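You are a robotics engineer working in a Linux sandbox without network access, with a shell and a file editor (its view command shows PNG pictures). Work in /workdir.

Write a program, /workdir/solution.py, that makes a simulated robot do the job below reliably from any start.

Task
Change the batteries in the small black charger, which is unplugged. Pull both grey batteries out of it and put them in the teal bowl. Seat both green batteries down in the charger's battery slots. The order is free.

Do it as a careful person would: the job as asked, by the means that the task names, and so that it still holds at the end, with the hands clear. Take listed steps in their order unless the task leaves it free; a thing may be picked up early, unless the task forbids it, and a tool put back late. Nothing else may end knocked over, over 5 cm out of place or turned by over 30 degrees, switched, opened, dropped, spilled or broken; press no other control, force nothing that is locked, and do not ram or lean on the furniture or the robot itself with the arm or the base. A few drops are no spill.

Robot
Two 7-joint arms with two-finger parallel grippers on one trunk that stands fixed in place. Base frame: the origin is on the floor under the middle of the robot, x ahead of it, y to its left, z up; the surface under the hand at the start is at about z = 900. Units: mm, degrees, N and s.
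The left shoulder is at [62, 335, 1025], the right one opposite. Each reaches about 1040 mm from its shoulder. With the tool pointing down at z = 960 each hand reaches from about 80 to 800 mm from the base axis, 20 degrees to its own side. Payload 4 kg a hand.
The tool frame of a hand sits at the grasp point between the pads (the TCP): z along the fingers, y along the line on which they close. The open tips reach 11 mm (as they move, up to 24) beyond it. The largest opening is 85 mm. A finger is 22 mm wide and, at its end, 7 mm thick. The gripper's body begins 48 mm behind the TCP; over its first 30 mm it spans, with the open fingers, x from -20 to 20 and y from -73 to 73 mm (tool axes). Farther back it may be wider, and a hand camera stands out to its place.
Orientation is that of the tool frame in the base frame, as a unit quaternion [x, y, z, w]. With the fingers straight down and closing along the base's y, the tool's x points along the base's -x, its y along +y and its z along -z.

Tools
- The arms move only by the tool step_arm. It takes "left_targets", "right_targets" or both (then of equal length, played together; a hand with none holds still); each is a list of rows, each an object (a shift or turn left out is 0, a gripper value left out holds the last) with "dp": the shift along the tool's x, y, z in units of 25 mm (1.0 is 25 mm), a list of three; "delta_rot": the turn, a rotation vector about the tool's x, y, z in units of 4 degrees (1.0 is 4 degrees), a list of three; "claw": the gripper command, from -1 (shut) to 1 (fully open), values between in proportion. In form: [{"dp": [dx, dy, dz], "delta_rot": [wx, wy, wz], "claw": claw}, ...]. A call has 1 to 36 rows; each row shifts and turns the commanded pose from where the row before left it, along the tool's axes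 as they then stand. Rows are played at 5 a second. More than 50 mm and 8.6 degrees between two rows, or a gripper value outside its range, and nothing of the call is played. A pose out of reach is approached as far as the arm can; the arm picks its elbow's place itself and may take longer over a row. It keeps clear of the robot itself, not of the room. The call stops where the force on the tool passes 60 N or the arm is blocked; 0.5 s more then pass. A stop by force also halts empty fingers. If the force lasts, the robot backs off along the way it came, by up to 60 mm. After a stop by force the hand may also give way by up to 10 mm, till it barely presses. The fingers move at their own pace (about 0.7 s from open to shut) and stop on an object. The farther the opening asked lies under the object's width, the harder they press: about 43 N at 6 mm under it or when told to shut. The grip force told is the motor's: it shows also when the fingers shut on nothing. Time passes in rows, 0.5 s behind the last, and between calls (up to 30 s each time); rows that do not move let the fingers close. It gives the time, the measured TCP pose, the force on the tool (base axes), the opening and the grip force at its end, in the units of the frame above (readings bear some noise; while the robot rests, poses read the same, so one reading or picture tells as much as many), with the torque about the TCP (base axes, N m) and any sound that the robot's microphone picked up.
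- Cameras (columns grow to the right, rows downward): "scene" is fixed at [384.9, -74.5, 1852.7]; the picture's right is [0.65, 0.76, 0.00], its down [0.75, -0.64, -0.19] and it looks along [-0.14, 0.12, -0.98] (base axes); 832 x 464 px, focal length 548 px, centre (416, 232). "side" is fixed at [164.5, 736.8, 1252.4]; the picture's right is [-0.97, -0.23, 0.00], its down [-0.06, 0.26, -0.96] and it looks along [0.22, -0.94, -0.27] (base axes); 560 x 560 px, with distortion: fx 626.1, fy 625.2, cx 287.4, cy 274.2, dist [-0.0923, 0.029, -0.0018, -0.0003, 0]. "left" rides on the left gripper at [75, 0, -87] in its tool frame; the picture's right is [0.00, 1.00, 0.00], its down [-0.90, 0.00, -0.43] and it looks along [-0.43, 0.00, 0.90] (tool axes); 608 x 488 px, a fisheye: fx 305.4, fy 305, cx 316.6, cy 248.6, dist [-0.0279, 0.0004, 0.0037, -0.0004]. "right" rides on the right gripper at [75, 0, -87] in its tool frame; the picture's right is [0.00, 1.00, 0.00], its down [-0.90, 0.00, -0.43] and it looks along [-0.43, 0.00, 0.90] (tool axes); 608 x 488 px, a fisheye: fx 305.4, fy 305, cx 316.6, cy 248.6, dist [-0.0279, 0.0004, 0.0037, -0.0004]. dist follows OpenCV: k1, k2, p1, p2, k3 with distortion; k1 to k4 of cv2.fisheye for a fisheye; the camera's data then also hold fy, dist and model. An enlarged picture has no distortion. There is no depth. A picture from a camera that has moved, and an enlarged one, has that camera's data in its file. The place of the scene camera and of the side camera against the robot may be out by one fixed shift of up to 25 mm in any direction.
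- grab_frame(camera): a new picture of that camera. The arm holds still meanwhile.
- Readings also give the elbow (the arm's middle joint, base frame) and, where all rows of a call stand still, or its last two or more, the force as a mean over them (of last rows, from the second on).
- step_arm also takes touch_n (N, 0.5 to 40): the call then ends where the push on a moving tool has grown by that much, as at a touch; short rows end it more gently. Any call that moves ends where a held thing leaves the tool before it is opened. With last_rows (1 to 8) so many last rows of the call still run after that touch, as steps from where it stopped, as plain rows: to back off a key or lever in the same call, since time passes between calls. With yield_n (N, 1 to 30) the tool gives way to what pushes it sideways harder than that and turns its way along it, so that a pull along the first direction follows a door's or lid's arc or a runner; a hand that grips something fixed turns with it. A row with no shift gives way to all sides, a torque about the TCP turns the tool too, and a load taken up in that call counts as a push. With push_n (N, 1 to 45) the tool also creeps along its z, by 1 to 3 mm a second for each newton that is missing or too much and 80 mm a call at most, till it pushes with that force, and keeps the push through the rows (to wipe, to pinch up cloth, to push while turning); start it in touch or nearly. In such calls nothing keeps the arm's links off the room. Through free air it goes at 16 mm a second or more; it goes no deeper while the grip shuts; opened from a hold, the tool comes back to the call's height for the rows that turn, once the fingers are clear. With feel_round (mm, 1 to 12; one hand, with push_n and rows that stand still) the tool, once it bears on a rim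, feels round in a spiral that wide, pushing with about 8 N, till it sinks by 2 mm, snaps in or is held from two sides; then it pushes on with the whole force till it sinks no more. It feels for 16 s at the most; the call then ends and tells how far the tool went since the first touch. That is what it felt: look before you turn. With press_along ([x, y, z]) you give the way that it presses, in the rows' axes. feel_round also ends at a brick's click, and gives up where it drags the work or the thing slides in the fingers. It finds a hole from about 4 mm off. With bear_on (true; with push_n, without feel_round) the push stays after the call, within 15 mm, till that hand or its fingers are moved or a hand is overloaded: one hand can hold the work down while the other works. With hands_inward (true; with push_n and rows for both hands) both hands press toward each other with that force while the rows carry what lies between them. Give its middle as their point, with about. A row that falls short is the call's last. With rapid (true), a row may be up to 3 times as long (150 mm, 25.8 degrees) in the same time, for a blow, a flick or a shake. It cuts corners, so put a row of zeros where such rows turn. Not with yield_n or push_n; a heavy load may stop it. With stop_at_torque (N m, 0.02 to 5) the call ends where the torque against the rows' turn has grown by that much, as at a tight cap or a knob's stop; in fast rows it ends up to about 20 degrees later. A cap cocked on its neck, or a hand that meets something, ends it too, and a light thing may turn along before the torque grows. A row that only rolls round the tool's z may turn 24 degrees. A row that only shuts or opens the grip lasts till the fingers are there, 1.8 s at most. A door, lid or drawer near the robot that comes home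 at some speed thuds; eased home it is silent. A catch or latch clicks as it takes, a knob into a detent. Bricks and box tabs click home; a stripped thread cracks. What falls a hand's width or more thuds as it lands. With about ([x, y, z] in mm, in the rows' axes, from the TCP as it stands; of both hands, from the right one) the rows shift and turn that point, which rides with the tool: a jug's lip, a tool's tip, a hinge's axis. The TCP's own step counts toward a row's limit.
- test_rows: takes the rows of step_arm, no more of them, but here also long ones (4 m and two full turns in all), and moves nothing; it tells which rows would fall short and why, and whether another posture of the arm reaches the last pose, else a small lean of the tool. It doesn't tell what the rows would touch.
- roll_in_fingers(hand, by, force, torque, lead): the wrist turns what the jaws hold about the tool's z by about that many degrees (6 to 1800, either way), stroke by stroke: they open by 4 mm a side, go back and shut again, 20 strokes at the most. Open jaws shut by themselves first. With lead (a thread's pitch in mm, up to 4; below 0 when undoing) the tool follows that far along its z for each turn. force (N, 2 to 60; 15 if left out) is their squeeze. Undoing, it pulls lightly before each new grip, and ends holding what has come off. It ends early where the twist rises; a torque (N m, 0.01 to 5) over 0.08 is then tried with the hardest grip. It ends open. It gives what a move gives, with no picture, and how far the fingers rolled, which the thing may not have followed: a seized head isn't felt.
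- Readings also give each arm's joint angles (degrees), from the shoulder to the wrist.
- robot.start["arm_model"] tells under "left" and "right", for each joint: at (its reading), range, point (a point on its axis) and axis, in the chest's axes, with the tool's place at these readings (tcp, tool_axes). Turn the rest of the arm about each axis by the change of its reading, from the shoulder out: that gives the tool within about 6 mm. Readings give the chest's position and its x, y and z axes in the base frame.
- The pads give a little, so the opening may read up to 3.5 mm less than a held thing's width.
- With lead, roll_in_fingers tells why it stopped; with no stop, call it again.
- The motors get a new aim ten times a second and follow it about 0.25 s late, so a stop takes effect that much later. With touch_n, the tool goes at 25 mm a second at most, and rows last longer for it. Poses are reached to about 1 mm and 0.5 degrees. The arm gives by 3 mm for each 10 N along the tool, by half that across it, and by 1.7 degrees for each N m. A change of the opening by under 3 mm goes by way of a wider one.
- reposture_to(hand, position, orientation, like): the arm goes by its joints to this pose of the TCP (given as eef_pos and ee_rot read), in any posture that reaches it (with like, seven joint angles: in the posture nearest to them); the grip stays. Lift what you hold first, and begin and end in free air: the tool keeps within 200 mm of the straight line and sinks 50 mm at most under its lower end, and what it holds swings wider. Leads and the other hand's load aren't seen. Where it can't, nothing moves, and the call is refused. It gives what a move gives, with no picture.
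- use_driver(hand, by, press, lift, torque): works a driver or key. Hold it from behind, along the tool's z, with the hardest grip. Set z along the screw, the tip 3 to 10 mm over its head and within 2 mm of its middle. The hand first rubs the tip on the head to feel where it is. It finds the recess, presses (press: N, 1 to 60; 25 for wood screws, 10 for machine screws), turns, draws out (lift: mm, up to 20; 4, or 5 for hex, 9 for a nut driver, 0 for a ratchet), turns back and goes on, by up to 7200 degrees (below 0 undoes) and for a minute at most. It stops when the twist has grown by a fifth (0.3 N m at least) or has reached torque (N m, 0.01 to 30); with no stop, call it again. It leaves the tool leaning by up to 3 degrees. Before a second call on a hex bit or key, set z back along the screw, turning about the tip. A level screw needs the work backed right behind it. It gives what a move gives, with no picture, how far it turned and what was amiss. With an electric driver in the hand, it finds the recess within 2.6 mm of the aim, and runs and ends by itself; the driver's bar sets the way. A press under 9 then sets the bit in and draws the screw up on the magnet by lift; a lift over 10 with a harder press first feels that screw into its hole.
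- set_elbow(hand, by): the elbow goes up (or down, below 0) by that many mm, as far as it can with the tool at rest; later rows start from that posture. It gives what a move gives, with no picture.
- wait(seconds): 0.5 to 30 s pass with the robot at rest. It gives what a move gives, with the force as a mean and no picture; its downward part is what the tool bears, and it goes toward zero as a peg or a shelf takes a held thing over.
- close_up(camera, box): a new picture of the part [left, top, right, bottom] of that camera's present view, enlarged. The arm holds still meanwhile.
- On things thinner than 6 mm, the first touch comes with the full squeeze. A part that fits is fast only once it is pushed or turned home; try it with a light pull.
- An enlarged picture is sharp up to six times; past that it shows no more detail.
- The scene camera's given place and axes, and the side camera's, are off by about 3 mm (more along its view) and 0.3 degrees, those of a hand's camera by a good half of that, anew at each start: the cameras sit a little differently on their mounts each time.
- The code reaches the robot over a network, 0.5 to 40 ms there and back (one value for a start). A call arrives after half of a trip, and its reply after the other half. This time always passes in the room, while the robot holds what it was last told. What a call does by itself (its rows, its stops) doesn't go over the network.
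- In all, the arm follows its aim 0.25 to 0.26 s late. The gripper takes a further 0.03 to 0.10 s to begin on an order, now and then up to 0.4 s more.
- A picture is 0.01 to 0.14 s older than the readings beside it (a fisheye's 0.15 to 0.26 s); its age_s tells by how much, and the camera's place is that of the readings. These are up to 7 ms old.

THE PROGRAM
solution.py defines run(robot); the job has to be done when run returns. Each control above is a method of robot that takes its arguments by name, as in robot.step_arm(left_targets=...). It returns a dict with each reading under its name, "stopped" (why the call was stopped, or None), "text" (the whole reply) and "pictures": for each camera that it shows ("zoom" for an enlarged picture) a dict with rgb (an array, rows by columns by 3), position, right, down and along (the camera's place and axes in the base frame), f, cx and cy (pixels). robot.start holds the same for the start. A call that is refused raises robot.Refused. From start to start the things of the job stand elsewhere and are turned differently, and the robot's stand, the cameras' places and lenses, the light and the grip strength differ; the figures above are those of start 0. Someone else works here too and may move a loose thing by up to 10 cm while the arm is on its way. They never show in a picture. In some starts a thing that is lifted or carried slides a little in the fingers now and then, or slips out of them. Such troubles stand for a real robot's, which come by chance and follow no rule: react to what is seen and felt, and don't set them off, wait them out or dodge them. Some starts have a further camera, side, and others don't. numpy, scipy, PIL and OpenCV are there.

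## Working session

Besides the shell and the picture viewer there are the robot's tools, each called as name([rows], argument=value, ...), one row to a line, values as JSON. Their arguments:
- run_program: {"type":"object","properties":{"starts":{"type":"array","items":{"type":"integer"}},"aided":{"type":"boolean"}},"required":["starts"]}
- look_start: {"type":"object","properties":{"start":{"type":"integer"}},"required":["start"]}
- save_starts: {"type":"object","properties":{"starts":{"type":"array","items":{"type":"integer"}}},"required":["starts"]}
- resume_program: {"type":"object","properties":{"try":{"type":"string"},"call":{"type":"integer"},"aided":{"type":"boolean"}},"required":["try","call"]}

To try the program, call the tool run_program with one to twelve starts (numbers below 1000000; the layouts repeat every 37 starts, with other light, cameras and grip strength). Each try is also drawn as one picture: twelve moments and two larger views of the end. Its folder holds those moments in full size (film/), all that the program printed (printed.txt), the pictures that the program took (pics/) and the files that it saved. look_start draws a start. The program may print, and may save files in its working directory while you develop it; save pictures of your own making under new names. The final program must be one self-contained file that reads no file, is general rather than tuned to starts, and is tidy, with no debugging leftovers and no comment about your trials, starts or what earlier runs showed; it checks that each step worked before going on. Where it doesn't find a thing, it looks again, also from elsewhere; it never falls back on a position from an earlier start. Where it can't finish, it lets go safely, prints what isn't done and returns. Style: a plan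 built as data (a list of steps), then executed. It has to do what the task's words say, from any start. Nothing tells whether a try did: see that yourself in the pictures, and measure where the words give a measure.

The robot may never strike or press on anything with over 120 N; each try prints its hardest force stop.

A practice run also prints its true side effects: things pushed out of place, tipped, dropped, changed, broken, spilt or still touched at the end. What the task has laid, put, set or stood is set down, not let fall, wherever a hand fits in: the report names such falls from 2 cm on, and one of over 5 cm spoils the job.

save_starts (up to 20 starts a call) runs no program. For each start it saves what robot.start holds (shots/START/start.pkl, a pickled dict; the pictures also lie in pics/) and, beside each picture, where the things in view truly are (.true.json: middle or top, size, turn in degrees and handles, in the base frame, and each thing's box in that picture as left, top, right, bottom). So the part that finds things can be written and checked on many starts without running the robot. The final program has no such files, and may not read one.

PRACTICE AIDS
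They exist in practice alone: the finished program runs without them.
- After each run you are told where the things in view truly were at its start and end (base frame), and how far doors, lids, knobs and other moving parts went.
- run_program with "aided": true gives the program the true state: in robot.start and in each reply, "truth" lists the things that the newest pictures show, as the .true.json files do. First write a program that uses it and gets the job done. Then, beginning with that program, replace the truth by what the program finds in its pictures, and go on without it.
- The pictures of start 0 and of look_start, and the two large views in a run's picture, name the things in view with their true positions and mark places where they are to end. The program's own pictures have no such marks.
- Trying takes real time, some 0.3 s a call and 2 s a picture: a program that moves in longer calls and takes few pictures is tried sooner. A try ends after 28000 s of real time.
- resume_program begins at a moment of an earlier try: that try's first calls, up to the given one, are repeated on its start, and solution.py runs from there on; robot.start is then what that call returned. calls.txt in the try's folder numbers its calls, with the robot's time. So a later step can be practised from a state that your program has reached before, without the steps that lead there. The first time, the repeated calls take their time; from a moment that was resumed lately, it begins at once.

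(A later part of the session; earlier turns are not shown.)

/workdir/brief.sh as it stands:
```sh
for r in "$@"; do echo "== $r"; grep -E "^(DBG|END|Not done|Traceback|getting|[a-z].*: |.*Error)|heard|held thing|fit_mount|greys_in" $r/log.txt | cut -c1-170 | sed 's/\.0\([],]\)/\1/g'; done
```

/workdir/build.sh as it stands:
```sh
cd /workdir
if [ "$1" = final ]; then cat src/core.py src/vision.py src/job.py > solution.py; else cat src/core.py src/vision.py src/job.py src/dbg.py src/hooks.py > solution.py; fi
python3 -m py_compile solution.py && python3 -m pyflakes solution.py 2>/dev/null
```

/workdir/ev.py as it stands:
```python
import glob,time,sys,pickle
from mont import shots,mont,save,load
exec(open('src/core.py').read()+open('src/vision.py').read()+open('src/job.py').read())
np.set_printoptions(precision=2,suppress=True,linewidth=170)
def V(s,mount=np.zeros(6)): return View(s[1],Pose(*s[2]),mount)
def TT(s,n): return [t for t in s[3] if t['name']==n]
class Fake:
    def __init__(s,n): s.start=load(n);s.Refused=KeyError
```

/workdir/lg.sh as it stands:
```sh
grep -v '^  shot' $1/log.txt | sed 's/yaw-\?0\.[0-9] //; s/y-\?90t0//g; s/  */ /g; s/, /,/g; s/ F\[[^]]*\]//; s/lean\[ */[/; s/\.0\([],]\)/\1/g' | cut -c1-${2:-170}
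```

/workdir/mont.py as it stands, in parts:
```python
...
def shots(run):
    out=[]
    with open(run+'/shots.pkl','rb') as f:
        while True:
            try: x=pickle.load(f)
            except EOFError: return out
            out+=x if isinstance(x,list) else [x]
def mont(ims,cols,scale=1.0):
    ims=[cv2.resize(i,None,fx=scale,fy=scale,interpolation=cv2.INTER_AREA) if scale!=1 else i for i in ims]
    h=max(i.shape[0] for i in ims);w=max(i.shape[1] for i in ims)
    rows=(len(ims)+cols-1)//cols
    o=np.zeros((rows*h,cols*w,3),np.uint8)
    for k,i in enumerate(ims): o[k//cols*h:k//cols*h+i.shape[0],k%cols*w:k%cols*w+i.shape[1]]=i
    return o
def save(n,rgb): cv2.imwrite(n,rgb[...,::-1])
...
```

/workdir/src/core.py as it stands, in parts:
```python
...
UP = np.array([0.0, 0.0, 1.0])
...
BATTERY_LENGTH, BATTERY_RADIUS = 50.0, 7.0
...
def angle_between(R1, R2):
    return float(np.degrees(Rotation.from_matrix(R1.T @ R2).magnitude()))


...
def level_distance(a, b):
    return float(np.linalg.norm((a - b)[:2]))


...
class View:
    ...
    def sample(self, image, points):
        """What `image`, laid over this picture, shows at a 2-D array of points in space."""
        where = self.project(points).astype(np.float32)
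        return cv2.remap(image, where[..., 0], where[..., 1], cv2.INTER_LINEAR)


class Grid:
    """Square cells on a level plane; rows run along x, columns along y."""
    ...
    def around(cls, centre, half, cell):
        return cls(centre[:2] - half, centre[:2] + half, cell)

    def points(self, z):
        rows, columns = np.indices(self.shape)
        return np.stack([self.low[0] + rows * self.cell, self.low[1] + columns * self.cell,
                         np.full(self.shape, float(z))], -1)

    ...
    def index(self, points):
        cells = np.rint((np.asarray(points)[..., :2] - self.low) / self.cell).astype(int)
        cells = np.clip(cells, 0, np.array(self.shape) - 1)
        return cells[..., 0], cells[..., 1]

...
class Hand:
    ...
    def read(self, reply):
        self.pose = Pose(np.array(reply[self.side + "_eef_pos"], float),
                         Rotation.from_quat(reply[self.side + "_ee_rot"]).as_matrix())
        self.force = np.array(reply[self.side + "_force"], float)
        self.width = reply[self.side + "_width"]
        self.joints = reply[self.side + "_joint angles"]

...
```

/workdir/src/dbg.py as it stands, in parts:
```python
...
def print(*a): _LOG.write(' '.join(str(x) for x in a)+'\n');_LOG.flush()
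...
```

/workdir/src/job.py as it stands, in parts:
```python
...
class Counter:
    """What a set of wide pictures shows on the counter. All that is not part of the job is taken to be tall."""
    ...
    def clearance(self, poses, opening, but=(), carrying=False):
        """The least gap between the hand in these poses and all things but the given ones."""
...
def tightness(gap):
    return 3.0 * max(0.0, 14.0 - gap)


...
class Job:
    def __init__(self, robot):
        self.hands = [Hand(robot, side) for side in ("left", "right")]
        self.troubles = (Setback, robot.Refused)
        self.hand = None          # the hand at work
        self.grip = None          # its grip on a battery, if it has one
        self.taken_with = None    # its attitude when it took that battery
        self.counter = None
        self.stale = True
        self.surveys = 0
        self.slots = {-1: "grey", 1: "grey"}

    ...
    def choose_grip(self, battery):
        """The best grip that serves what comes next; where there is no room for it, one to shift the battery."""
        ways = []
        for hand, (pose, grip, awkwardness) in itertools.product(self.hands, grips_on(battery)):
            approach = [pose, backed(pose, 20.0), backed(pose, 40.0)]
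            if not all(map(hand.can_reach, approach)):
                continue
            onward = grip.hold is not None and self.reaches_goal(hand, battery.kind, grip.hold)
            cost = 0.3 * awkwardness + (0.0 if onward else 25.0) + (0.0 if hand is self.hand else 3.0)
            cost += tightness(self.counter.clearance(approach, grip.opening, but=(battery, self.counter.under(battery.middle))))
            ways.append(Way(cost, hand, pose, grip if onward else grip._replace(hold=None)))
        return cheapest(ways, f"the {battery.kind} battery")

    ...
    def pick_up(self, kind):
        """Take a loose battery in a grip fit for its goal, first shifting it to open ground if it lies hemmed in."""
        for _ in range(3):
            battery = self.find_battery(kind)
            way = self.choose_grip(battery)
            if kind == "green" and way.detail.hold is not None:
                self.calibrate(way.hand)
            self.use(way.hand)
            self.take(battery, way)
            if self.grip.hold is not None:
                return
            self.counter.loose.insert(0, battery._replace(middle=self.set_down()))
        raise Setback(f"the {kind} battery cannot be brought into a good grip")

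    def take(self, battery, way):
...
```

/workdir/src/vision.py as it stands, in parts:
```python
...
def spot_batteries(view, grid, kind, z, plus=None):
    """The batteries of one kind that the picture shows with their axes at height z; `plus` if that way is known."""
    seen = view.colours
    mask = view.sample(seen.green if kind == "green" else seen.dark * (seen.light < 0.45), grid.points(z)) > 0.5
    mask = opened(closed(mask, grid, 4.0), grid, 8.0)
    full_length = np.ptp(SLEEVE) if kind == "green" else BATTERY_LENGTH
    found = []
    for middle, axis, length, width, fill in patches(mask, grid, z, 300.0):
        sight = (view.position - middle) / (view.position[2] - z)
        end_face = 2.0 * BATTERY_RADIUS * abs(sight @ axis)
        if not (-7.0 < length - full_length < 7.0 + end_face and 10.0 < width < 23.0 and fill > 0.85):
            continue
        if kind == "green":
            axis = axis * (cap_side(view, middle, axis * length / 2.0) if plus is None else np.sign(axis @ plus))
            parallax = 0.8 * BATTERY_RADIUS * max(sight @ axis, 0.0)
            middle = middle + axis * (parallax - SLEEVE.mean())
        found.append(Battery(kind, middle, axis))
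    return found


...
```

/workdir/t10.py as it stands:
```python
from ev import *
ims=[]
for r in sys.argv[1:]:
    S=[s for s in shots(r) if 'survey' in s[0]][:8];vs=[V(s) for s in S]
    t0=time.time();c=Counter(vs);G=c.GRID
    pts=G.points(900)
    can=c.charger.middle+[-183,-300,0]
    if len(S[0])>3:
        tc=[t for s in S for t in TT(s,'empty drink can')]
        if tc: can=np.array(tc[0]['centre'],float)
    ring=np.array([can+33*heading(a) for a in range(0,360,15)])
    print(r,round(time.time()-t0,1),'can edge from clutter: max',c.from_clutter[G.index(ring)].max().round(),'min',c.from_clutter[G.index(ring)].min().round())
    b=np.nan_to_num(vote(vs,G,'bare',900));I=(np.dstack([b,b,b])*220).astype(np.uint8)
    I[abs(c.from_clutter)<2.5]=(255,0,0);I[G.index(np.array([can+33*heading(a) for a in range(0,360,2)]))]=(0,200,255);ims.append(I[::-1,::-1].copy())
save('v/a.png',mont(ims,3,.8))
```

run_program(starts=[91,67,81,82,86,87,88,89], aided=true)

```text
start 91: the program ran to its end; ended at 245 s after 144 calls; force stops 0; side effects: none; picture: runs/024_start91/film.png
truly, at the start (base frame, mm): spent battery middle [537.0, 18.0, 932.0], turned 90.0 degrees; teal baby bowl middle [396.0, -106.0, 921.0], turned -113.0 degrees; spent battery middle [537.0, 42.0, 932.0], turned 90.0 degrees; rechargeable battery middle [246.0, 342.0, 907.0], turned 90.0 degrees; battery charger bay top [537.0, 30.0, 921.0], turned -90.0 degrees; rechargeable battery middle [472.0, 114.0, 907.0], turned 90.0 degrees; empty drink can middle [350.0, -270.0, 957.0], turned 90.0 degrees; battery charger right contact spring middle [565.0, 17.0, 928.0], slid to 0.9 (shut 0.0, open 4.0); battery charger middle [530.0, 30.0, 916.0], turned -90.0 degrees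; battery charger left contact spring middle [565.0, 43.0, 928.0], slid to 0.9 (shut 0.0, open 4.0); iron heat dial middle [590.0, 285.0, 979.0], turned to 0.0 degrees (shut 0.0, open 270.0); battery charger cord middle [624.0, 14.0, 922.0]; iron middle [590.0, 300.0, 976.0], turned -90.0 degrees; can crusher lever middle [538.0, -450.0, 1153.0], turned to 50.0 degrees (shut -8.0, open 50.0); battery charger plug middle [710.0, 30.0, 921.0], turned -90.0 degrees; face flannel middle [554.0, 499.0, 901.0]
truly, at the end (base frame, mm): spent battery middle [395.0, -122.0, 911.0], turned 90.0 degrees; teal baby bowl middle [396.0, -106.0, 921.0], turned -113.0 degrees; spent battery middle [396.0, -91.0, 911.0], turned 90.0 degrees; rechargeable battery middle [533.0, 15.0, 931.0], turned -89.0 degrees; battery charger bay top [532.0, 29.0, 921.0], turned -89.0 degrees; rechargeable battery middle [532.0, 42.0, 931.0], turned -88.0 degrees; empty drink can middle [350.0, -270.0, 957.0], turned 90.0 degrees; can crusher lever middle [538.0, -450.0, 1153.0], turned to 50.0 degrees (shut -8.0, open 50.0); iron heat dial middle [590.0, 285.0, 979.0], turned to 0.0 degrees (shut 0.0, open 270.0); face flannel middle [554.0, 499.0, 901.0]; iron middle [590.0, 300.0, 976.0], turned -90.0 degrees; dog unit drawer middle [441.0, -321.0, 756.0], slid to 0.0 (shut 0.0, open 400.0)
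truly, parts that move: battery charger right contact spring slides from 0 (shut) to 4 (open) mm: 0.9 at the start, -0 to 1.4 on the way, 1.4 at the end; battery charger left contact spring slides from 0 (shut) to 4 (open) mm: 0.9 at the start, -0 to 1.4 on the way, 1.4 at the end; iron heat dial turns from 0 (shut) to 270 (open) degrees: 0 at the start, 0 to 0 on the way, 0 at the end; can crusher lever turns from -8 (shut) to 50 (open) degrees: 50 at the start, 50 to 50 on the way, 50 at the end; dog unit drawer slides from 0 (shut) to 400 (open) mm: 0 at the start, 0 to 0 on the way, 0 at the end; nappy unit top drawer slides from 0 (shut) to 400 (open) mm: 0 at the start, 0 to 0 on the way, 0 at the end; nappy unit second drawer slides from 0 (shut) to 400 (open) mm: 0 at the start, 0 to 0 on the way, 0 at the end

start 67: the program ran to its end; ended at 238 s after 140 calls; force stops 0; side effects: none; picture: runs/024_start67/film.png
truly, at the start (base frame, mm): spent battery middle [537.0, 68.0, 932.0], turned 90.0 degrees; teal baby bowl middle [351.0, -81.0, 921.0], turned -2.0 degrees; spent battery middle [536.0, 92.0, 932.0], turned 90.0 degrees; rechargeable battery middle [360.0, 378.0, 907.0], turned 90.0 degrees; battery charger bay top [537.0, 80.0, 921.0], turned -90.0 degrees; rechargeable battery middle [405.0, 73.0, 907.0], turned 90.0 degrees; empty drink can middle [350.0, -220.0, 957.0], turned 90.0 degrees; can crusher lever middle [538.0, -400.0, 1153.0], turned to 50.0 degrees (shut -8.0, open 50.0); battery charger right contact spring middle [565.0, 67.0, 928.0], slid to 0.9 (shut 0.0, open 4.0); battery charger middle [530.0, 80.0, 916.0], turned -90.0 degrees; battery charger left contact spring middle [565.0, 93.0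, 928.0], slid to 0.9 (shut 0.0, open 4.0); iron heat dial middle [590.0, 335.0, 979.0], turned to 0.0 degrees (shut 0.0, open 270.0); battery charger cord middle [624.0, 64.0, 922.0]; iron middle [590.0, 350.0, 976.0], turned -90.0 degrees
truly, at the end (base frame, mm): spent battery middle [353.0, -99.0, 911.0], turned 102.0 degrees; teal baby bowl middle [351.0, -81.0, 921.0], turned -2.0 degrees; spent battery middle [348.0, -68.0, 911.0], turned 90.0 degrees; rechargeable battery middle [533.0, 65.0, 931.0], turned -88.0 degrees; battery charger bay top [533.0, 77.0, 921.0], turned -88.0 degrees; rechargeable battery middle [532.0, 91.0, 931.0], turned -88.0 degrees; can crusher lever middle [538.0, -400.0, 1153.0], turned to 50.0 degrees (shut -8.0, open 50.0); empty drink can middle [350.0, -220.0, 957.0], turned 90.0 degrees; iron heat dial middle [590.0, 335.0, 979.0], turned to 0.0 degrees (shut 0.0, open 270.0); face flannel middle [553.0, 549.0, 901.0]; iron middle [590.0, 350.0, 976.0], turned -90.0 degrees; nappy unit top drawer middle [442.0, 304.0, 758.0], slid to 0.0 (shut 0.0, open 400.0)
truly, parts that move: can crusher lever turns from -8 (shut) to 50 (open) degrees: 50 at the start, 50 to 50 on the way, 50 at the end; battery charger right contact spring slides from 0 (shut) to 4 (open) mm: 0.9 at the start, -0 to 1.4 on the way, 1.4 at the end; battery charger left contact spring slides from 0 (shut) to 4 (open) mm: 0.9 at the start, -0 to 1.4 on the way, 1.4 at the end; iron heat dial turns from 0 (shut) to 270 (open) degrees: 0 at the start, 0 to 0 on the way, 0 at the end; nappy unit top drawer slides from 0 (shut) to 400 (open) mm: 0 at the start, 0 to 0 on the way, 0 at the end; dog unit drawer slides from 0 (shut) to 400 (open) mm: 0 at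 the start, 0 to 0 on the way, 0 at the end; nappy unit second drawer slides from 0 (shut) to 400 (open) mm: 0 at the start, 0 to 0 on the way, 0 at the end

start 81: the program ran to its end; ended at 342 s after 233 calls; force stops 0; side effects: none; picture: runs/024_start81/film.png
truly, at the start (base frame, mm): spent battery middle [537.0, 18.0, 932.0], turned 90.0 degrees; teal baby bowl middle [347.0, -69.0, 921.0], turned 128.0 degrees; spent battery middle [536.0, 42.0, 932.0], turned 90.0 degrees; rechargeable battery middle [324.0, 322.0, 907.0], turned 90.0 degrees; battery charger bay top [537.0, 30.0, 921.0], turned -90.0 degrees; rechargeable battery middle [558.0, 136.0, 907.0], turned 90.0 degrees; iron heat dial middle [590.0, 285.0, 979.0], turned to 0.0 degrees (shut 0.0, open 270.0); iron middle [590.0, 300.0, 976.0], turned -90.0 degrees; empty drink can middle [350.0, -270.0, 957.0], turned 90.0 degrees; battery charger right contact spring middle [565.0, 17.0, 928.0], slid to 0.9 (shut 0.0, open 4.0); battery charger middle [530.0, 30.0, 916.0], turned -90.0 degrees; battery charger left contact spring middle [565.0, 43.0, 928.0], slid to 0.9 (shut 0.0, open 4.0); face flannel middle [553.0, 499.0, 901.0]; battery charger cord middle [624.0, 14.0, 922.0]; nappy unit top drawer middle [442.0, 254.0, 758.0], slid to 0.0 (shut 0.0, open 400.0); can crusher lever middle [538.0, -450.0, 1153.0], turned to 50.0 degrees (shut -8.0, open 50.0)
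truly, at the end (base frame, mm): spent battery middle [349.0, -84.0, 911.0], turned 90.0 degrees; teal baby bowl middle [347.0, -69.0, 921.0], turned 128.0 degrees; spent battery middle [345.0, -56.0, 911.0], turned 90.0 degrees; rechargeable battery middle [536.0, 40.0, 931.0], turned -88.0 degrees; battery charger bay top [536.0, 28.0, 921.0], turned -88.0 degrees; rechargeable battery middle [558.0, 136.0, 907.0], turned 90.0 degrees; empty drink can middle [350.0, -270.0, 957.0], turned 90.0 degrees; can crusher lever middle [538.0, -450.0, 1153.0], turned to 50.0 degrees (shut -8.0, open 50.0); face flannel middle [553.0, 499.0, 901.0]; iron heat dial middle [590.0, 285.0, 979.0], turned to 0.0 degrees (shut 0.0, open 270.0); iron middle [590.0, 300.0, 976.0], turned -90.0 degrees; dog unit drawer middle [441.0, -321.0, 756.0], slid to 0.0 (shut 0.0, open 400.0)
truly, parts that move: iron heat dial turns from 0 (shut) to 270 (open) degrees: 0 at the start, 0 to 0 on the way, 0 at the end; battery charger right contact spring slides from 0 (shut) to 4 (open) mm: 0.9 at the start, -0 to 1 on the way, -0 at the end; battery charger left contact spring slides from 0 (shut) to 4 (open) mm: 0.9 at the start, -0 to 1.4 on the way, 1.4 at the end; nappy unit top drawer slides from 0 (shut) to 400 (open) mm: 0 at the start, 0 to 0 on the way, 0 at the end; can crusher lever turns from -8 (shut) to 50 (open) degrees: 50 at the start, 50 to 50 on the way, 50 at the end; dog unit drawer slides from 0 (shut) to 400 (open) mm: 0 at the start, 0 to 0 on the way, 0 at the end; nappy unit second drawer slides from 0 (shut) to 400 (open) mm: 0 at the start, 0 to 0 on the way, 0 at the end

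start 82: the program ran to its end; ended at 251 s after 145 calls; force stops 0; side effects: none; picture: runs/024_start82/film.png
truly, at the start (base frame, mm): spent battery middle [637.0, 18.0, 932.0], turned 90.0 degrees; teal baby bowl middle [416.0, -89.0, 921.0], turned -42.0 degrees; spent battery middle [636.0, 42.0, 932.0], turned 90.0 degrees; rechargeable battery middle [526.0, 294.0, 907.0], turned 90.0 degrees; battery charger bay top [637.0, 30.0, 921.0], turned -90.0 degrees; rechargeable battery middle [469.0, 133.0, 907.0], turned 90.0 degrees; empty drink can middle [450.0, -270.0, 957.0], turned 90.0 degrees; battery charger middle [630.0, 30.0, 916.0], turned -90.0 degrees; battery charger right contact spring middle [665.0, 17.0, 928.0], slid to 0.9 (shut 0.0, open 4.0); battery charger left contact spring middle [665.0, 43.0, 928.0], slid to 0.9 (shut 0.0, open 4.0); iron heat dial middle [690.0, 285.0, 979.0], turned to 0.0 degrees (shut 0.0, open 270.0); can crusher lever middle [638.0, -450.0, 1153.0], turned to 50.0 degrees (shut -8.0, open 50.0)
truly, at the end (base frame, mm): spent battery middle [415.0, -104.0, 911.0], turned 90.0 degrees; teal baby bowl middle [416.0, -89.0, 921.0], turned -42.0 degrees; spent battery middle [415.0, -76.0, 911.0], turned 90.0 degrees; rechargeable battery middle [633.0, 22.0, 931.0], turned -90.0 degrees; battery charger bay top [633.0, 33.0, 921.0], turned -90.0 degrees; rechargeable battery middle [633.0, 45.0, 931.0], turned -90.0 degrees; empty drink can middle [450.0, -270.0, 957.0], turned 90.0 degrees; can crusher lever middle [638.0, -450.0, 1153.0], turned to 50.0 degrees (shut -8.0, open 50.0)
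truly, parts that move: battery charger right contact spring slides from 0 (shut) to 4 (open) mm: 0.9 at the start, -0 to 1.4 on the way, 1.4 at the end; battery charger left contact spring slides from 0 (shut) to 4 (open) mm: 0.9 at the start, -0 to 1.4 on the way, 1.3 at the end; iron heat dial turns from 0 (shut) to 270 (open) degrees: 0 at the start, 0 to 0 on the way, 0 at the end; can crusher lever turns from -8 (shut) to 50 (open) degrees: 50 at the start, 50 to 50 on the way, 50 at the end; nappy unit top drawer slides from 0 (shut) to 400 (open) mm: 0 at the start, 0 to 0 on the way, 0 at the end; dog unit drawer slides from 0 (shut) to 400 (open) mm: 0 at the start, 0 to 0 on the way, 0 at the end; nappy unit second drawer slides from 0 (shut) to 400 (open) mm: 0 at the start, 0 to 0 on the way, 0 at the end

start 86: the program ran to its end; ended at 230 s after 136 calls; force stops 0; side effects: none; picture: runs/024_start86/film.png
truly, at the start (base frame, mm): spent battery middle [637.0, 68.0, 932.0], turned 90.0 degrees; teal baby bowl middle [412.0, -88.0, 921.0], turned 89.0 degrees; spent battery middle [637.0, 92.0, 932.0], turned 90.0 degrees; rechargeable battery middle [369.0, 279.0, 907.0], turned 90.0 degrees; battery charger bay top [637.0, 80.0, 921.0], turned -90.0 degrees; rechargeable battery middle [484.0, 62.0, 907.0], turned 90.0 degrees; empty drink can middle [450.0, -220.0, 957.0], turned 90.0 degrees; can crusher lever middle [638.0, -400.0, 1153.0], turned to 50.0 degrees (shut -8.0, open 50.0); battery charger middle [630.0, 80.0, 916.0], turned -90.0 degrees; battery charger left contact spring middle [665.0, 93.0, 928.0], slid to 0.9 (shut 0.0, open 4.0); battery charger right contact spring middle [665.0, 67.0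, 928.0], slid to 0.9 (shut 0.0, open 4.0); iron heat dial middle [690.0, 335.0, 979.0], turned to 0.0 degrees (shut 0.0, open 270.0)
truly, at the end (base frame, mm): spent battery middle [410.0, -105.0, 911.0], turned 92.0 degrees; teal baby bowl middle [412.0, -88.0, 921.0], turned 89.0 degrees; spent battery middle [410.0, -78.0, 911.0], turned 90.0 degrees; rechargeable battery middle [634.0, 68.0, 931.0], turned -90.0 degrees; battery charger bay top [635.0, 82.0, 921.0], turned -90.0 degrees; rechargeable battery middle [635.0, 92.0, 931.0], turned -90.0 degrees; empty drink can middle [450.0, -220.0, 957.0], turned 90.0 degrees; can crusher lever middle [638.0, -400.0, 1153.0], turned to 50.0 degrees (shut -8.0, open 50.0)
truly, parts that move: can crusher lever turns from -8 (shut) to 50 (open) degrees: 50 at the start, 50 to 50 on the way, 50 at the end; battery charger left contact spring slides from 0 (shut) to 4 (open) mm: 0.9 at the start, -0 to 1.4 on the way, 1.4 at the end; battery charger right contact spring slides from 0 (shut) to 4 (open) mm: 0.9 at the start, -0 to 1.4 on the way, 1.4 at the end; iron heat dial turns from 0 (shut) to 270 (open) degrees: 0 at the start, 0 to 0 on the way, 0 at the end; nappy unit top drawer slides from 0 (shut) to 400 (open) mm: 0 at the start, 0 to 0 on the way, 0 at the end; dog unit drawer slides from 0 (shut) to 400 (open) mm: 0 at the start, 0 to 0 on the way, 0 at the end

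start 87: the program ran to its end; ended at 226 s after 138 calls; force stops 0; side effects: none; picture: runs/024_start87/film.png
truly, at the start (base frame, mm): spent battery middle [587.0, 18.0, 932.0], turned 90.0 degrees; teal baby bowl middle [573.0, -205.0, 921.0], turned 27.0 degrees; spent battery middle [587.0, 42.0, 932.0], turned 90.0 degrees; rechargeable battery middle [409.0, 384.0, 907.0], turned 90.0 degrees; battery charger bay top [587.0, 30.0, 921.0], turned -90.0 degrees; rechargeable battery middle [566.0, -56.0, 907.0], turned 90.0 degrees; empty drink can middle [400.0, -270.0, 957.0], turned 90.0 degrees; can crusher lever middle [588.0, -450.0, 1153.0], turned to 50.0 degrees (shut -8.0, open 50.0); battery charger right contact spring middle [615.0, 17.0, 928.0], slid to 0.9 (shut 0.0, open 4.0); battery charger middle [580.0, 30.0, 916.0], turned -90.0 degrees; battery charger left contact spring middle [615.0, 43.0, 928.0], slid to 0.9 (shut 0.0, open 4.0); battery charger cord middle [674.0, 14.0, 922.0]; iron heat dial middle [640.0, 285.0, 979.0], turned to 0.0 degrees (shut 0.0, open 270.0); dog unit drawer middle [491.0, -321.0, 756.0], slid to 0.0 (shut 0.0, open 400.0); iron middle [640.0, 300.0, 976.0], turned -90.0 degrees; battery charger plug middle [760.0, 30.0, 921.0], turned -90.0 degrees
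truly, at the end (base frame, mm): spent battery middle [567.0, -221.0, 911.0], turned 78.0 degrees; teal baby bowl middle [573.0, -204.0, 921.0], turned 27.0 degrees; spent battery middle [574.0, -193.0, 911.0], turned 75.0 degrees; rechargeable battery middle [586.0, 22.0, 931.0], turned -91.0 degrees; battery charger bay top [586.0, 32.0, 921.0], turned -91.0 degrees; rechargeable battery middle [586.0, 45.0, 931.0], turned -91.0 degrees; empty drink can middle [400.0, -270.0, 957.0], turned 90.0 degrees; can crusher lever middle [588.0, -450.0, 1153.0], turned to 50.0 degrees (shut -8.0, open 50.0); face flannel middle [604.0, 499.0, 901.0]; iron heat dial middle [640.0, 285.0, 979.0], turned to 0.0 degrees (shut 0.0, open 270.0)
truly, parts that move: can crusher lever turns from -8 (shut) to 50 (open) degrees: 50 at the start, 50 to 50 on the way, 50 at the end; battery charger right contact spring slides from 0 (shut) to 4 (open) mm: 0.9 at the start, -0 to 1.4 on the way, 1.4 at the end; battery charger left contact spring slides from 0 (shut) to 4 (open) mm: 0.9 at the start, -0 to 1.4 on the way, 1.3 at the end; iron heat dial turns from 0 (shut) to 270 (open) degrees: 0 at the start, 0 to 0 on the way, 0 at the end; dog unit drawer slides from 0 (shut) to 400 (open) mm: 0 at the start, 0 to 0 on the way, 0 at the end; nappy unit top drawer slides from 0 (shut) to 400 (open) mm: 0 at the start, 0 to 0 on the way, 0 at the end; nappy unit second drawer slides from 0 (shut) to 400 (open) mm: 0 at the start, 0 to 0 on the way, 0 at the end

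start 88: the program ran to its end; ended at 202 s after 126 calls; force stops 0; side effects: none; picture: runs/024_start88/film.png
truly, at the start (base frame, mm): spent battery middle [587.0, -32.0, 932.0], turned 90.0 degrees; teal baby bowl middle [388.0, -117.0, 921.0], turned -73.0 degrees; spent battery middle [587.0, -8.0, 932.0], turned 90.0 degrees; rechargeable battery middle [362.0, 50.0, 907.0], turned 90.0 degrees; battery charger bay top [587.0, -20.0, 921.0], turned -90.0 degrees; rechargeable battery middle [505.0, -81.0, 907.0], turned 90.0 degrees; iron heat dial middle [640.0, 235.0, 979.0], turned to 0.0 degrees (shut 0.0, open 270.0); iron middle [640.0, 250.0, 976.0], turned -90.0 degrees; empty drink can middle [400.0, -320.0, 957.0], turned 90.0 degrees; battery charger left contact spring middle [615.0, -7.0, 928.0], slid to 0.9 (shut 0.0, open 4.0); battery charger middle [580.0, -20.0, 916.0], turned -90.0 degrees; battery charger right contact spring middle [615.0, -33.0, 928.0], slid to 0.9 (shut 0.0, open 4.0); nappy unit top drawer middle [492.0, 204.0, 758.0], slid to 0.0 (shut 0.0, open 400.0); battery charger cord middle [674.0, -36.0, 922.0]; face flannel middle [604.0, 449.0, 901.0]; can crusher lever middle [588.0, -500.0, 1153.0], turned to 50.0 degrees (shut -8.0, open 50.0)
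truly, at the end (base frame, mm): spent battery middle [385.0, -135.0, 911.0], turned 87.0 degrees; teal baby bowl middle [388.0, -118.0, 921.0], turned -73.0 degrees; spent battery middle [387.0, -105.0, 911.0], turned 90.0 degrees; rechargeable battery middle [583.0, -27.0, 931.0], turned -90.0 degrees; battery charger bay top [583.0, -16.0, 921.0], turned -90.0 degrees; rechargeable battery middle [583.0, -5.0, 931.0], turned -90.0 degrees; empty drink can middle [400.0, -320.0, 957.0], turned 90.0 degrees; can crusher lever middle [588.0, -500.0, 1153.0], turned to 50.0 degrees (shut -8.0, open 50.0); hand brush middle [360.0, 810.0, 939.0], turned -90.0 degrees; face flannel middle [604.0, 449.0, 901.0]; iron heat dial middle [640.0, 235.0, 979.0], turned to 0.0 degrees (shut 0.0, open 270.0)
truly, parts that move: iron heat dial turns from 0 (shut) to 270 (open) degrees: 0 at the start, 0 to 0 on the way, 0 at the end; battery charger left contact spring slides from 0 (shut) to 4 (open) mm: 0.9 at the start, -0 to 1.4 on the way, 1.4 at the end; battery charger right contact spring slides from 0 (shut) to 4 (open) mm: 0.9 at the start, -0 to 1.4 on the way, 1.4 at the end; nappy unit top drawer slides from 0 (shut) to 400 (open) mm: 0 at the start, 0 to 0 on the way, 0 at the end; can crusher lever turns from -8 (shut) to 50 (open) degrees: 50 at the start, 50 to 50 on the way, 50 at the end; dog unit drawer slides from 0 (shut) to 400 (open) mm: 0 at the start, 0 to 0 on the way, 0 at the end; nappy unit second drawer slides from 0 (shut) to 400 (open) mm: 0 at the start, 0 to 0 on the way, 0 at the end

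start 89: the program ran to its end; ended at 221 s after 137 calls; force stops 0; side effects: none; picture: runs/024_start89/film.png
truly, at the start (base frame, mm): spent battery middle [537.0, 18.0, 932.0], turned 90.0 degrees; teal baby bowl middle [489.0, -208.0, 921.0], turned -130.0 degrees; spent battery middle [536.0, 42.0, 932.0], turned 90.0 degrees; rechargeable battery middle [306.0, 230.0, 907.0], turned 90.0 degrees; battery charger bay top [537.0, 30.0, 921.0], turned -90.0 degrees; rechargeable battery middle [303.0, -130.0, 907.0], turned 90.0 degrees; empty drink can middle [350.0, -270.0, 957.0], turned 90.0 degrees; battery charger left contact spring middle [565.0, 43.0, 928.0], slid to 0.9 (shut 0.0, open 4.0); iron heat dial middle [590.0, 285.0, 979.0], turned to 0.0 degrees (shut 0.0, open 270.0); battery charger middle [530.0, 30.0, 916.0], turned -90.0 degrees; battery charger right contact spring middle [565.0, 17.0, 928.0], slid to 0.9 (shut 0.0, open 4.0); iron middle [590.0, 300.0, 976.0], turned -90.0 degrees; battery charger cord middle [624.0, 14.0, 922.0]; can crusher lever middle [538.0, -450.0, 1153.0], turned to 50.0 degrees (shut -8.0, open 50.0); battery charger plug middle [710.0, 30.0, 921.0], turned -90.0 degrees; nappy unit top drawer middle [442.0, 254.0, 758.0], slid to 0.0 (shut 0.0, open 400.0)
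truly, at the end (base frame, mm): spent battery middle [479.0, -223.0, 911.0], turned 61.0 degrees; teal baby bowl middle [489.0, -208.0, 921.0], turned -130.0 degrees; spent battery middle [491.0, -195.0, 911.0], turned 75.0 degrees; rechargeable battery middle [532.0, 43.0, 931.0], turned -90.0 degrees; battery charger bay top [532.0, 31.0, 921.0], turned -90.0 degrees; rechargeable battery middle [532.0, 21.0, 931.0], turned -90.0 degrees; empty drink can middle [350.0, -270.0, 957.0], turned 90.0 degrees; can crusher lever middle [538.0, -450.0, 1153.0], turned to 50.0 degrees (shut -8.0, open 50.0); face flannel middle [553.0, 499.0, 901.0]; iron heat dial middle [590.0, 285.0, 979.0], turned to 0.0 degrees (shut 0.0, open 270.0); iron middle [590.0, 300.0, 976.0], turned -90.0 degrees; dog unit drawer middle [441.0, -321.0, 756.0], slid to 0.0 (shut 0.0, open 400.0)
truly, parts that move: battery charger left contact spring slides from 0 (shut) to 4 (open) mm: 0.9 at the start, -0 to 1.4 on the way, 1.4 at the end; iron heat dial turns from 0 (shut) to 270 (open) degrees: 0 at the start, 0 to 0 on the way, 0 at the end; battery charger right contact spring slides from 0 (shut) to 4 (open) mm: 0.9 at the start, -0 to 1.4 on the way, 1.4 at the end; can crusher lever turns from -8 (shut) to 50 (open) degrees: 50 at the start, 50 to 50 on the way, 50 at the end; nappy unit top drawer slides from 0 (shut) to 400 (open) mm: 0 at the start, 0 to 0 on the way, 0 at the end; nappy unit second drawer slides from 0 (shut) to 400 (open) mm: 0 at the start, 0 to 0 on the way, 0 at the end; dog unit drawer slides from 0 (shut) to 400 (open) mm: 0 at the start, 0 to 0 on the way, 0 at the end
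```

```bash
cd /workdir && for r in runs/024_*; do echo $r $(grep -c REPOST $r/log.txt) $(grep -E "^DBG" $r/log.txt | cut -c11-); done; sh brief.sh runs/024_* | grep -v -E "fit_mount|greys_in|DBG|END" | cut -c1-140 | uniq -c | head -40; sh lg.sh runs/024_start81 400 | grep -E "survey|see_batt|choose_grip|^[a-z]" | head -30; python3 t10.py runs/024_start81 runs/019_start44
```

```text
runs/024_start67 0 1.7 -0.6 -0.4 -0.2 -0.9 -0.8
runs/024_start81 0 -0.2 -0.7 -0.7
runs/024_start82 0 0.3 -0.7 -0.6 0.4 -0.8 -0.7
runs/024_start86 0 0.2 -0.5 -0.5 -0.3 -0.7 -0.7
runs/024_start87 0 1.2 -1.0 -0.8 1.1 -0.8 -0.7
runs/024_start88 0 -1.0 -0.7 -0.8 0.3 -0.9 -0.7
runs/024_start89 0 0.1 -0.7 -0.5 1.1 -0.9 -0.7
runs/024_start91 2 0.5 -0.6 -0.8 -2.1 -0.6 -0.8
      1 == runs/024_start67
      1 == runs/024_start81
      1 seat a green battery in the left slot: the green battery has moved
      4 seat a green battery in the right slot: the green battery has moved
      4 see both green batteries in the middle of their slots: a green battery is not in its slot
      4 seat a green battery in the right slot: the green battery has moved
      4 see both green batteries in the middle of their slots: a green battery is not in its slot
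      4 seat a green battery in the right slot: the green battery has moved
      4 see both green batteries in the middle of their slots: a green battery is not in its slot
      1 Not done: seat a green battery in the right slot (the green battery has moved).
      1 Not done: see both green batteries in the middle of their slots (a green battery is not in its slot).
      1 == runs/024_start82
      1 == runs/024_start86
      1 == runs/024_start87
      1 == runs/024_start88
      1 == runs/024_start89
      1 == runs/024_start91
> survey (([531.79,28.29,931],[1,0.08,-0]),[346,-70,904],(green,[555.54,133.53,907],[1,-0.05,-0]),(green,[321.83,319.55,907],[1,0.02,-0]))
> see_battery (green,[556.9,133.53,907],[1,-0,-0])
> choose_grip Way(74.2,left,[556.9 125.9 924.2],y90,(66.00,50.00,None))
> see_battery None
seat a green battery in the left slot: the green battery has moved
> see_battery (green,[323.2,319.7,907],[1,-0,-0])
> choose_grip Way(0,left,[315.2 319.7 927.5],y180,(26.00,14.00,([8,0,20.47],0.00)))
> see_battery (green,[323.84,321.45,907],[1,0,0])
> see_battery (green,[557.97,135.69,907],[1,0.01,-0])
> choose_grip Way(80.2,left,[558. 128. 924.2],y90,(66.00,50.00,None))
> see_battery None
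seat a green battery in the right slot: the green battery has moved
> see_battery (green,[557.61,135.75,907],[1,0,-0])
> choose_grip Way(80.2,left,[557.6 128.1 924.2],y90,(66.00,50.00,None))
> see_battery None
seat a green battery in the right slot: the green battery has moved
> see_battery (green,[557.65,135.65,907],[1,0.01,-0])
> choose_grip Way(80.2,left,[557.7 128. 924.2],y91,(66.00,50.00,None))
> see_battery None
seat a green battery in the right slot: the green battery has moved
> see_battery (green,[557.55,135.32,907],[1,-0,-0])
> choose_grip Way(80.2,left,[557.5 127.7 924.2],y90,(66.00,50.00,None))
> see_battery None
seat a green battery in the right slot: the green battery has moved
see both green batteries in the middle of their slots: a green battery is not in its slot
see both green batteries in the middle of their slots: a green battery is not in its slot
see both green batteries in the middle of their slots: a green battery is not in its slot
see both green batteries in the middle of their slots: a green battery is not in its slot
> see_battery (green,[557.63,134.94,907],[1,0.01,-0])
> choose_grip Way(80.2,left,[557.7 127.3 924.2],y91,(66.00,50.00,None))
runs/024_start81 6.6 can edge from clutter: max 8.0 min -25.0
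runs/019_start44 6.9 can edge from clutter: max 8.0 min -22.0
```

```bash
cd /workdir && sh lg.sh runs/019_start44 400 | grep -E "survey|see_batt|choose_grip|^[a-z]" | head -12; cat > t19.py <<'E'
from ev import *
ims=[]
for r in sys.argv[1:]:
    A=shots(r);S=[s for s in A if 'survey' in s[0]][:8];vs=[V(s) for s in S];c=Counter(vs)
    G=Grid((460,40),(680,260),.7);pts=G.points(900)
    for v in [vs[2],vs[6]]+[V(s,s[4]) for s in A if s[0].startswith('find_battery_see')][:1]+[V(s,s[4]) for s in A if s[0].startswith('take_see')][:1]:
        I=v.sample(v.rgb,pts).copy();I[abs(c.from_clutter[c.GRID.index(pts)])<2.1]=(255,0,0);ims.append(I[::-1,::-1].copy())
save('v/a.png',mont(ims,4,1))
E
python3 t19.py runs/024_start81 runs/019_start44
```

```text
> survey (([532.55,27.38,931],[1,0.05,-0]),[346,-68,904],(green,[549.47,132.9,907],[-1,0.05,0]),(green,[321.24,320.91,907],[1,0.01,-0]),(grey,[811.89,308.88,907],[-0.48,0.88,0]))
> see_battery (green,[557.31,135.47,907],[1,0.01,-0])
> choose_grip Way(94.8,left,[557.4 123.4 923.7],y-90,(66.00,50.00,None))
> see_battery (green,[558.27,135.12,907],[1,-0,-0])
> see_battery (green,[399.15,90.81,907],[1,0,-0])
> choose_grip Way(0,left,[395.1 90.8 927.5],y-180,(26.00,14.00,([4,0,20.47],0.00)))
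> see_battery (green,[399.4,90.24,907],[1,0.01,-0])
> see_battery (green,[324.08,321.42,907],[1,0,-0])
> choose_grip Way(0,left,[320.1 321.4 927.5],y-180,(26.00,14.00,([4,0,20.47],0.00)))
> see_battery (green,[323.92,321.56,907],[1,0.01,-0])
```

View /workdir/v/a.png

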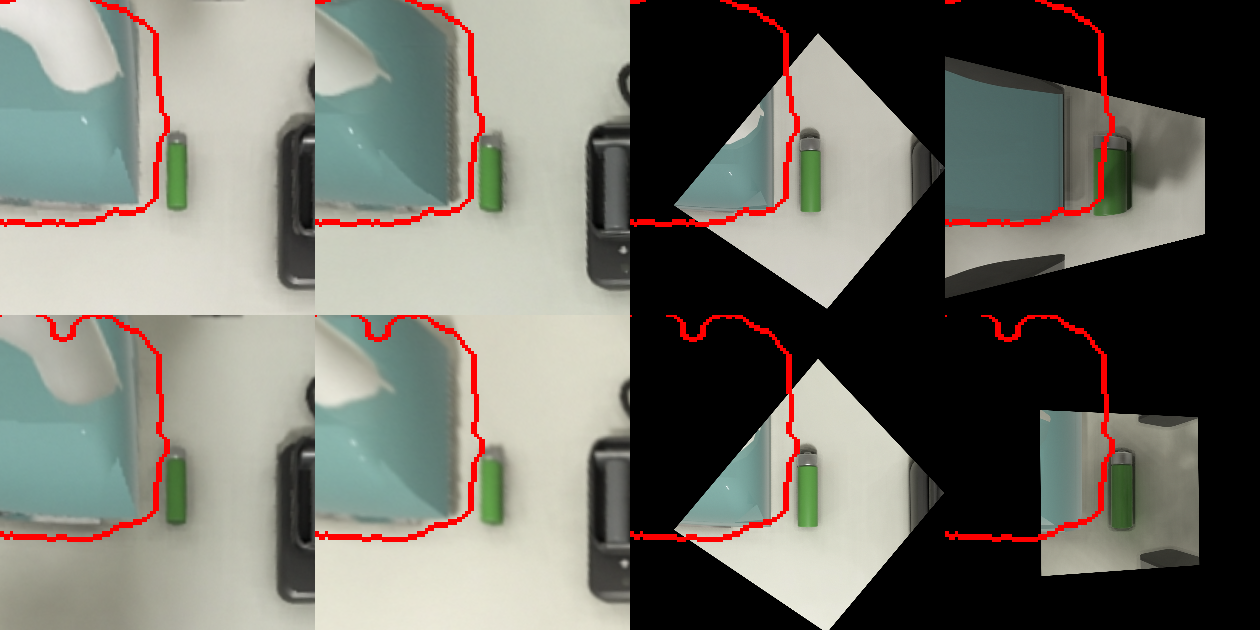

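```bash
cd /workdir && python3 - <<'E'
import re,glob,numpy as np
for r in sorted(glob.glob('runs/0[12]*')):
    try:t=open(r+'/log.txt').read()
    except: continue
    def cl(pat):
        out=[]
        for m in re.finditer(pat,t):
            p=np.array([int(x) for x in m.groups()])
            if all(np.linalg.norm(p-q)>9 for q in out): out.append(p)
        return [tuple(int(v) for v in p) for p in out]
    b,c,g=cl(r'bw\((-?\d+),(-?\d+),'),cl(r'ch\((-?\d+),(-?\d+),'),cl(r'gr\((-?\d+),(-?\d+),907')
    if len(b)>1 or len(c)>1 or len(g)>2 or 'held thing' in t or 'left the' in t: print(r,b,c,g)
E
grep -ho "heard[^]]*\|sound[^]]*" runs/*/log.txt | sort | uniq -c
```

```text
runs/014_start0 [(340, -133)] [(581, 29)] [(342, 225)]
runs/017_start61 [(447, -59)] [(580, 80)] [(307, 183), (330, 29), (582, -18), (464, 80), (482, 160)]
runs/018_start61 [(447, -59)] [(580, 80), (580, 91)] [(307, 183), (330, 29)]
runs/019_start41 [(580, -117)] [(530, 30)] [(438, 203), (517, 131), (396, 39), (458, -82)]
runs/019_start44 [(347, -69)] [(530, 30)] [(324, 322), (558, 136), (400, 102), (400, 91)]
runs/019_start66 [(351, -152)] [(580, -20)] [(318, 137), (630, 54), (458, 58), (458, 48)]
runs/019_start77 [(646, -205)] [(580, 80)] [(497, 154), (537, 273), (437, 242)]
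runs/023_start54 [(396, -106)] [(530, 30), (525, 38)] [(246, 342), (472, 114)]
      1 heard: thud'
```

```bash
cd /workdir && python3 - <<'E'
def rep(a,b,n=1):
    global s
    assert s.count(a)==n,(a,s.count(a));s=s.replace(a,b)
p='src/vision.py';s=open(p).read()
rep('''        if not (-7.0 < length - full_length < 7.0 + end_face and 10.0 < width < 23.0 and fill > 0.85):
''','''        widest = 2.0 * BATTERY_RADIUS * np.hypot(1.0, sight @ np.cross(UP, axis)) + 7.0
        if not (-7.0 < length - full_length < 7.0 + end_face and 10.0 < width < widest and fill > 0.85):
''')
open(p,'w').write(s)
p='src/job.py';s=open(p).read()
rep('''            cost += tightness(self.counter.clearance(approach''','''            cost += 20.0 * sum(angle_between(pose.R, tried.R) < 10.0 for tried in self.failed_grips
                               if level_distance(pose.p, tried.p) < 30.0)
            cost += tightness(self.counter.clearance(approach''')
rep('''            self.take(battery, way)
''','''            self.failed_grips.append(way.pose)
            self.take(battery, way)
            self.failed_grips.pop()
''')
rep("        self.counter = None\n","        self.failed_grips = []\n        self.counter = None\n")
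open(p,'w').write(s)
E
cat > t20.py <<'E'
from ev import *
for s in shots('runs/024_start81'):
    if s[0].startswith('take_see'):
        v=V(s,s[4]);print(spot_batteries(v,Grid.around(np.array([558,136,907.]),50,.5),'green',907.,np.array([1.,0,0])))
E
python3 t20.py | head -4; sh build.sh
```

```text
[Battery(kind='green', middle=array([557.74, 134.63, 907.  ]), plus=array([ 1.  , -0.05, -0.  ]))]
[]
[Battery(kind='green', middle=array([557.3 , 133.86, 907.  ]), plus=array([ 1., -0., -0.]))]
[Battery(kind='green', middle=array([557.7 , 133.45, 907.  ]), plus=array([ 1., -0., -0.]))]
```

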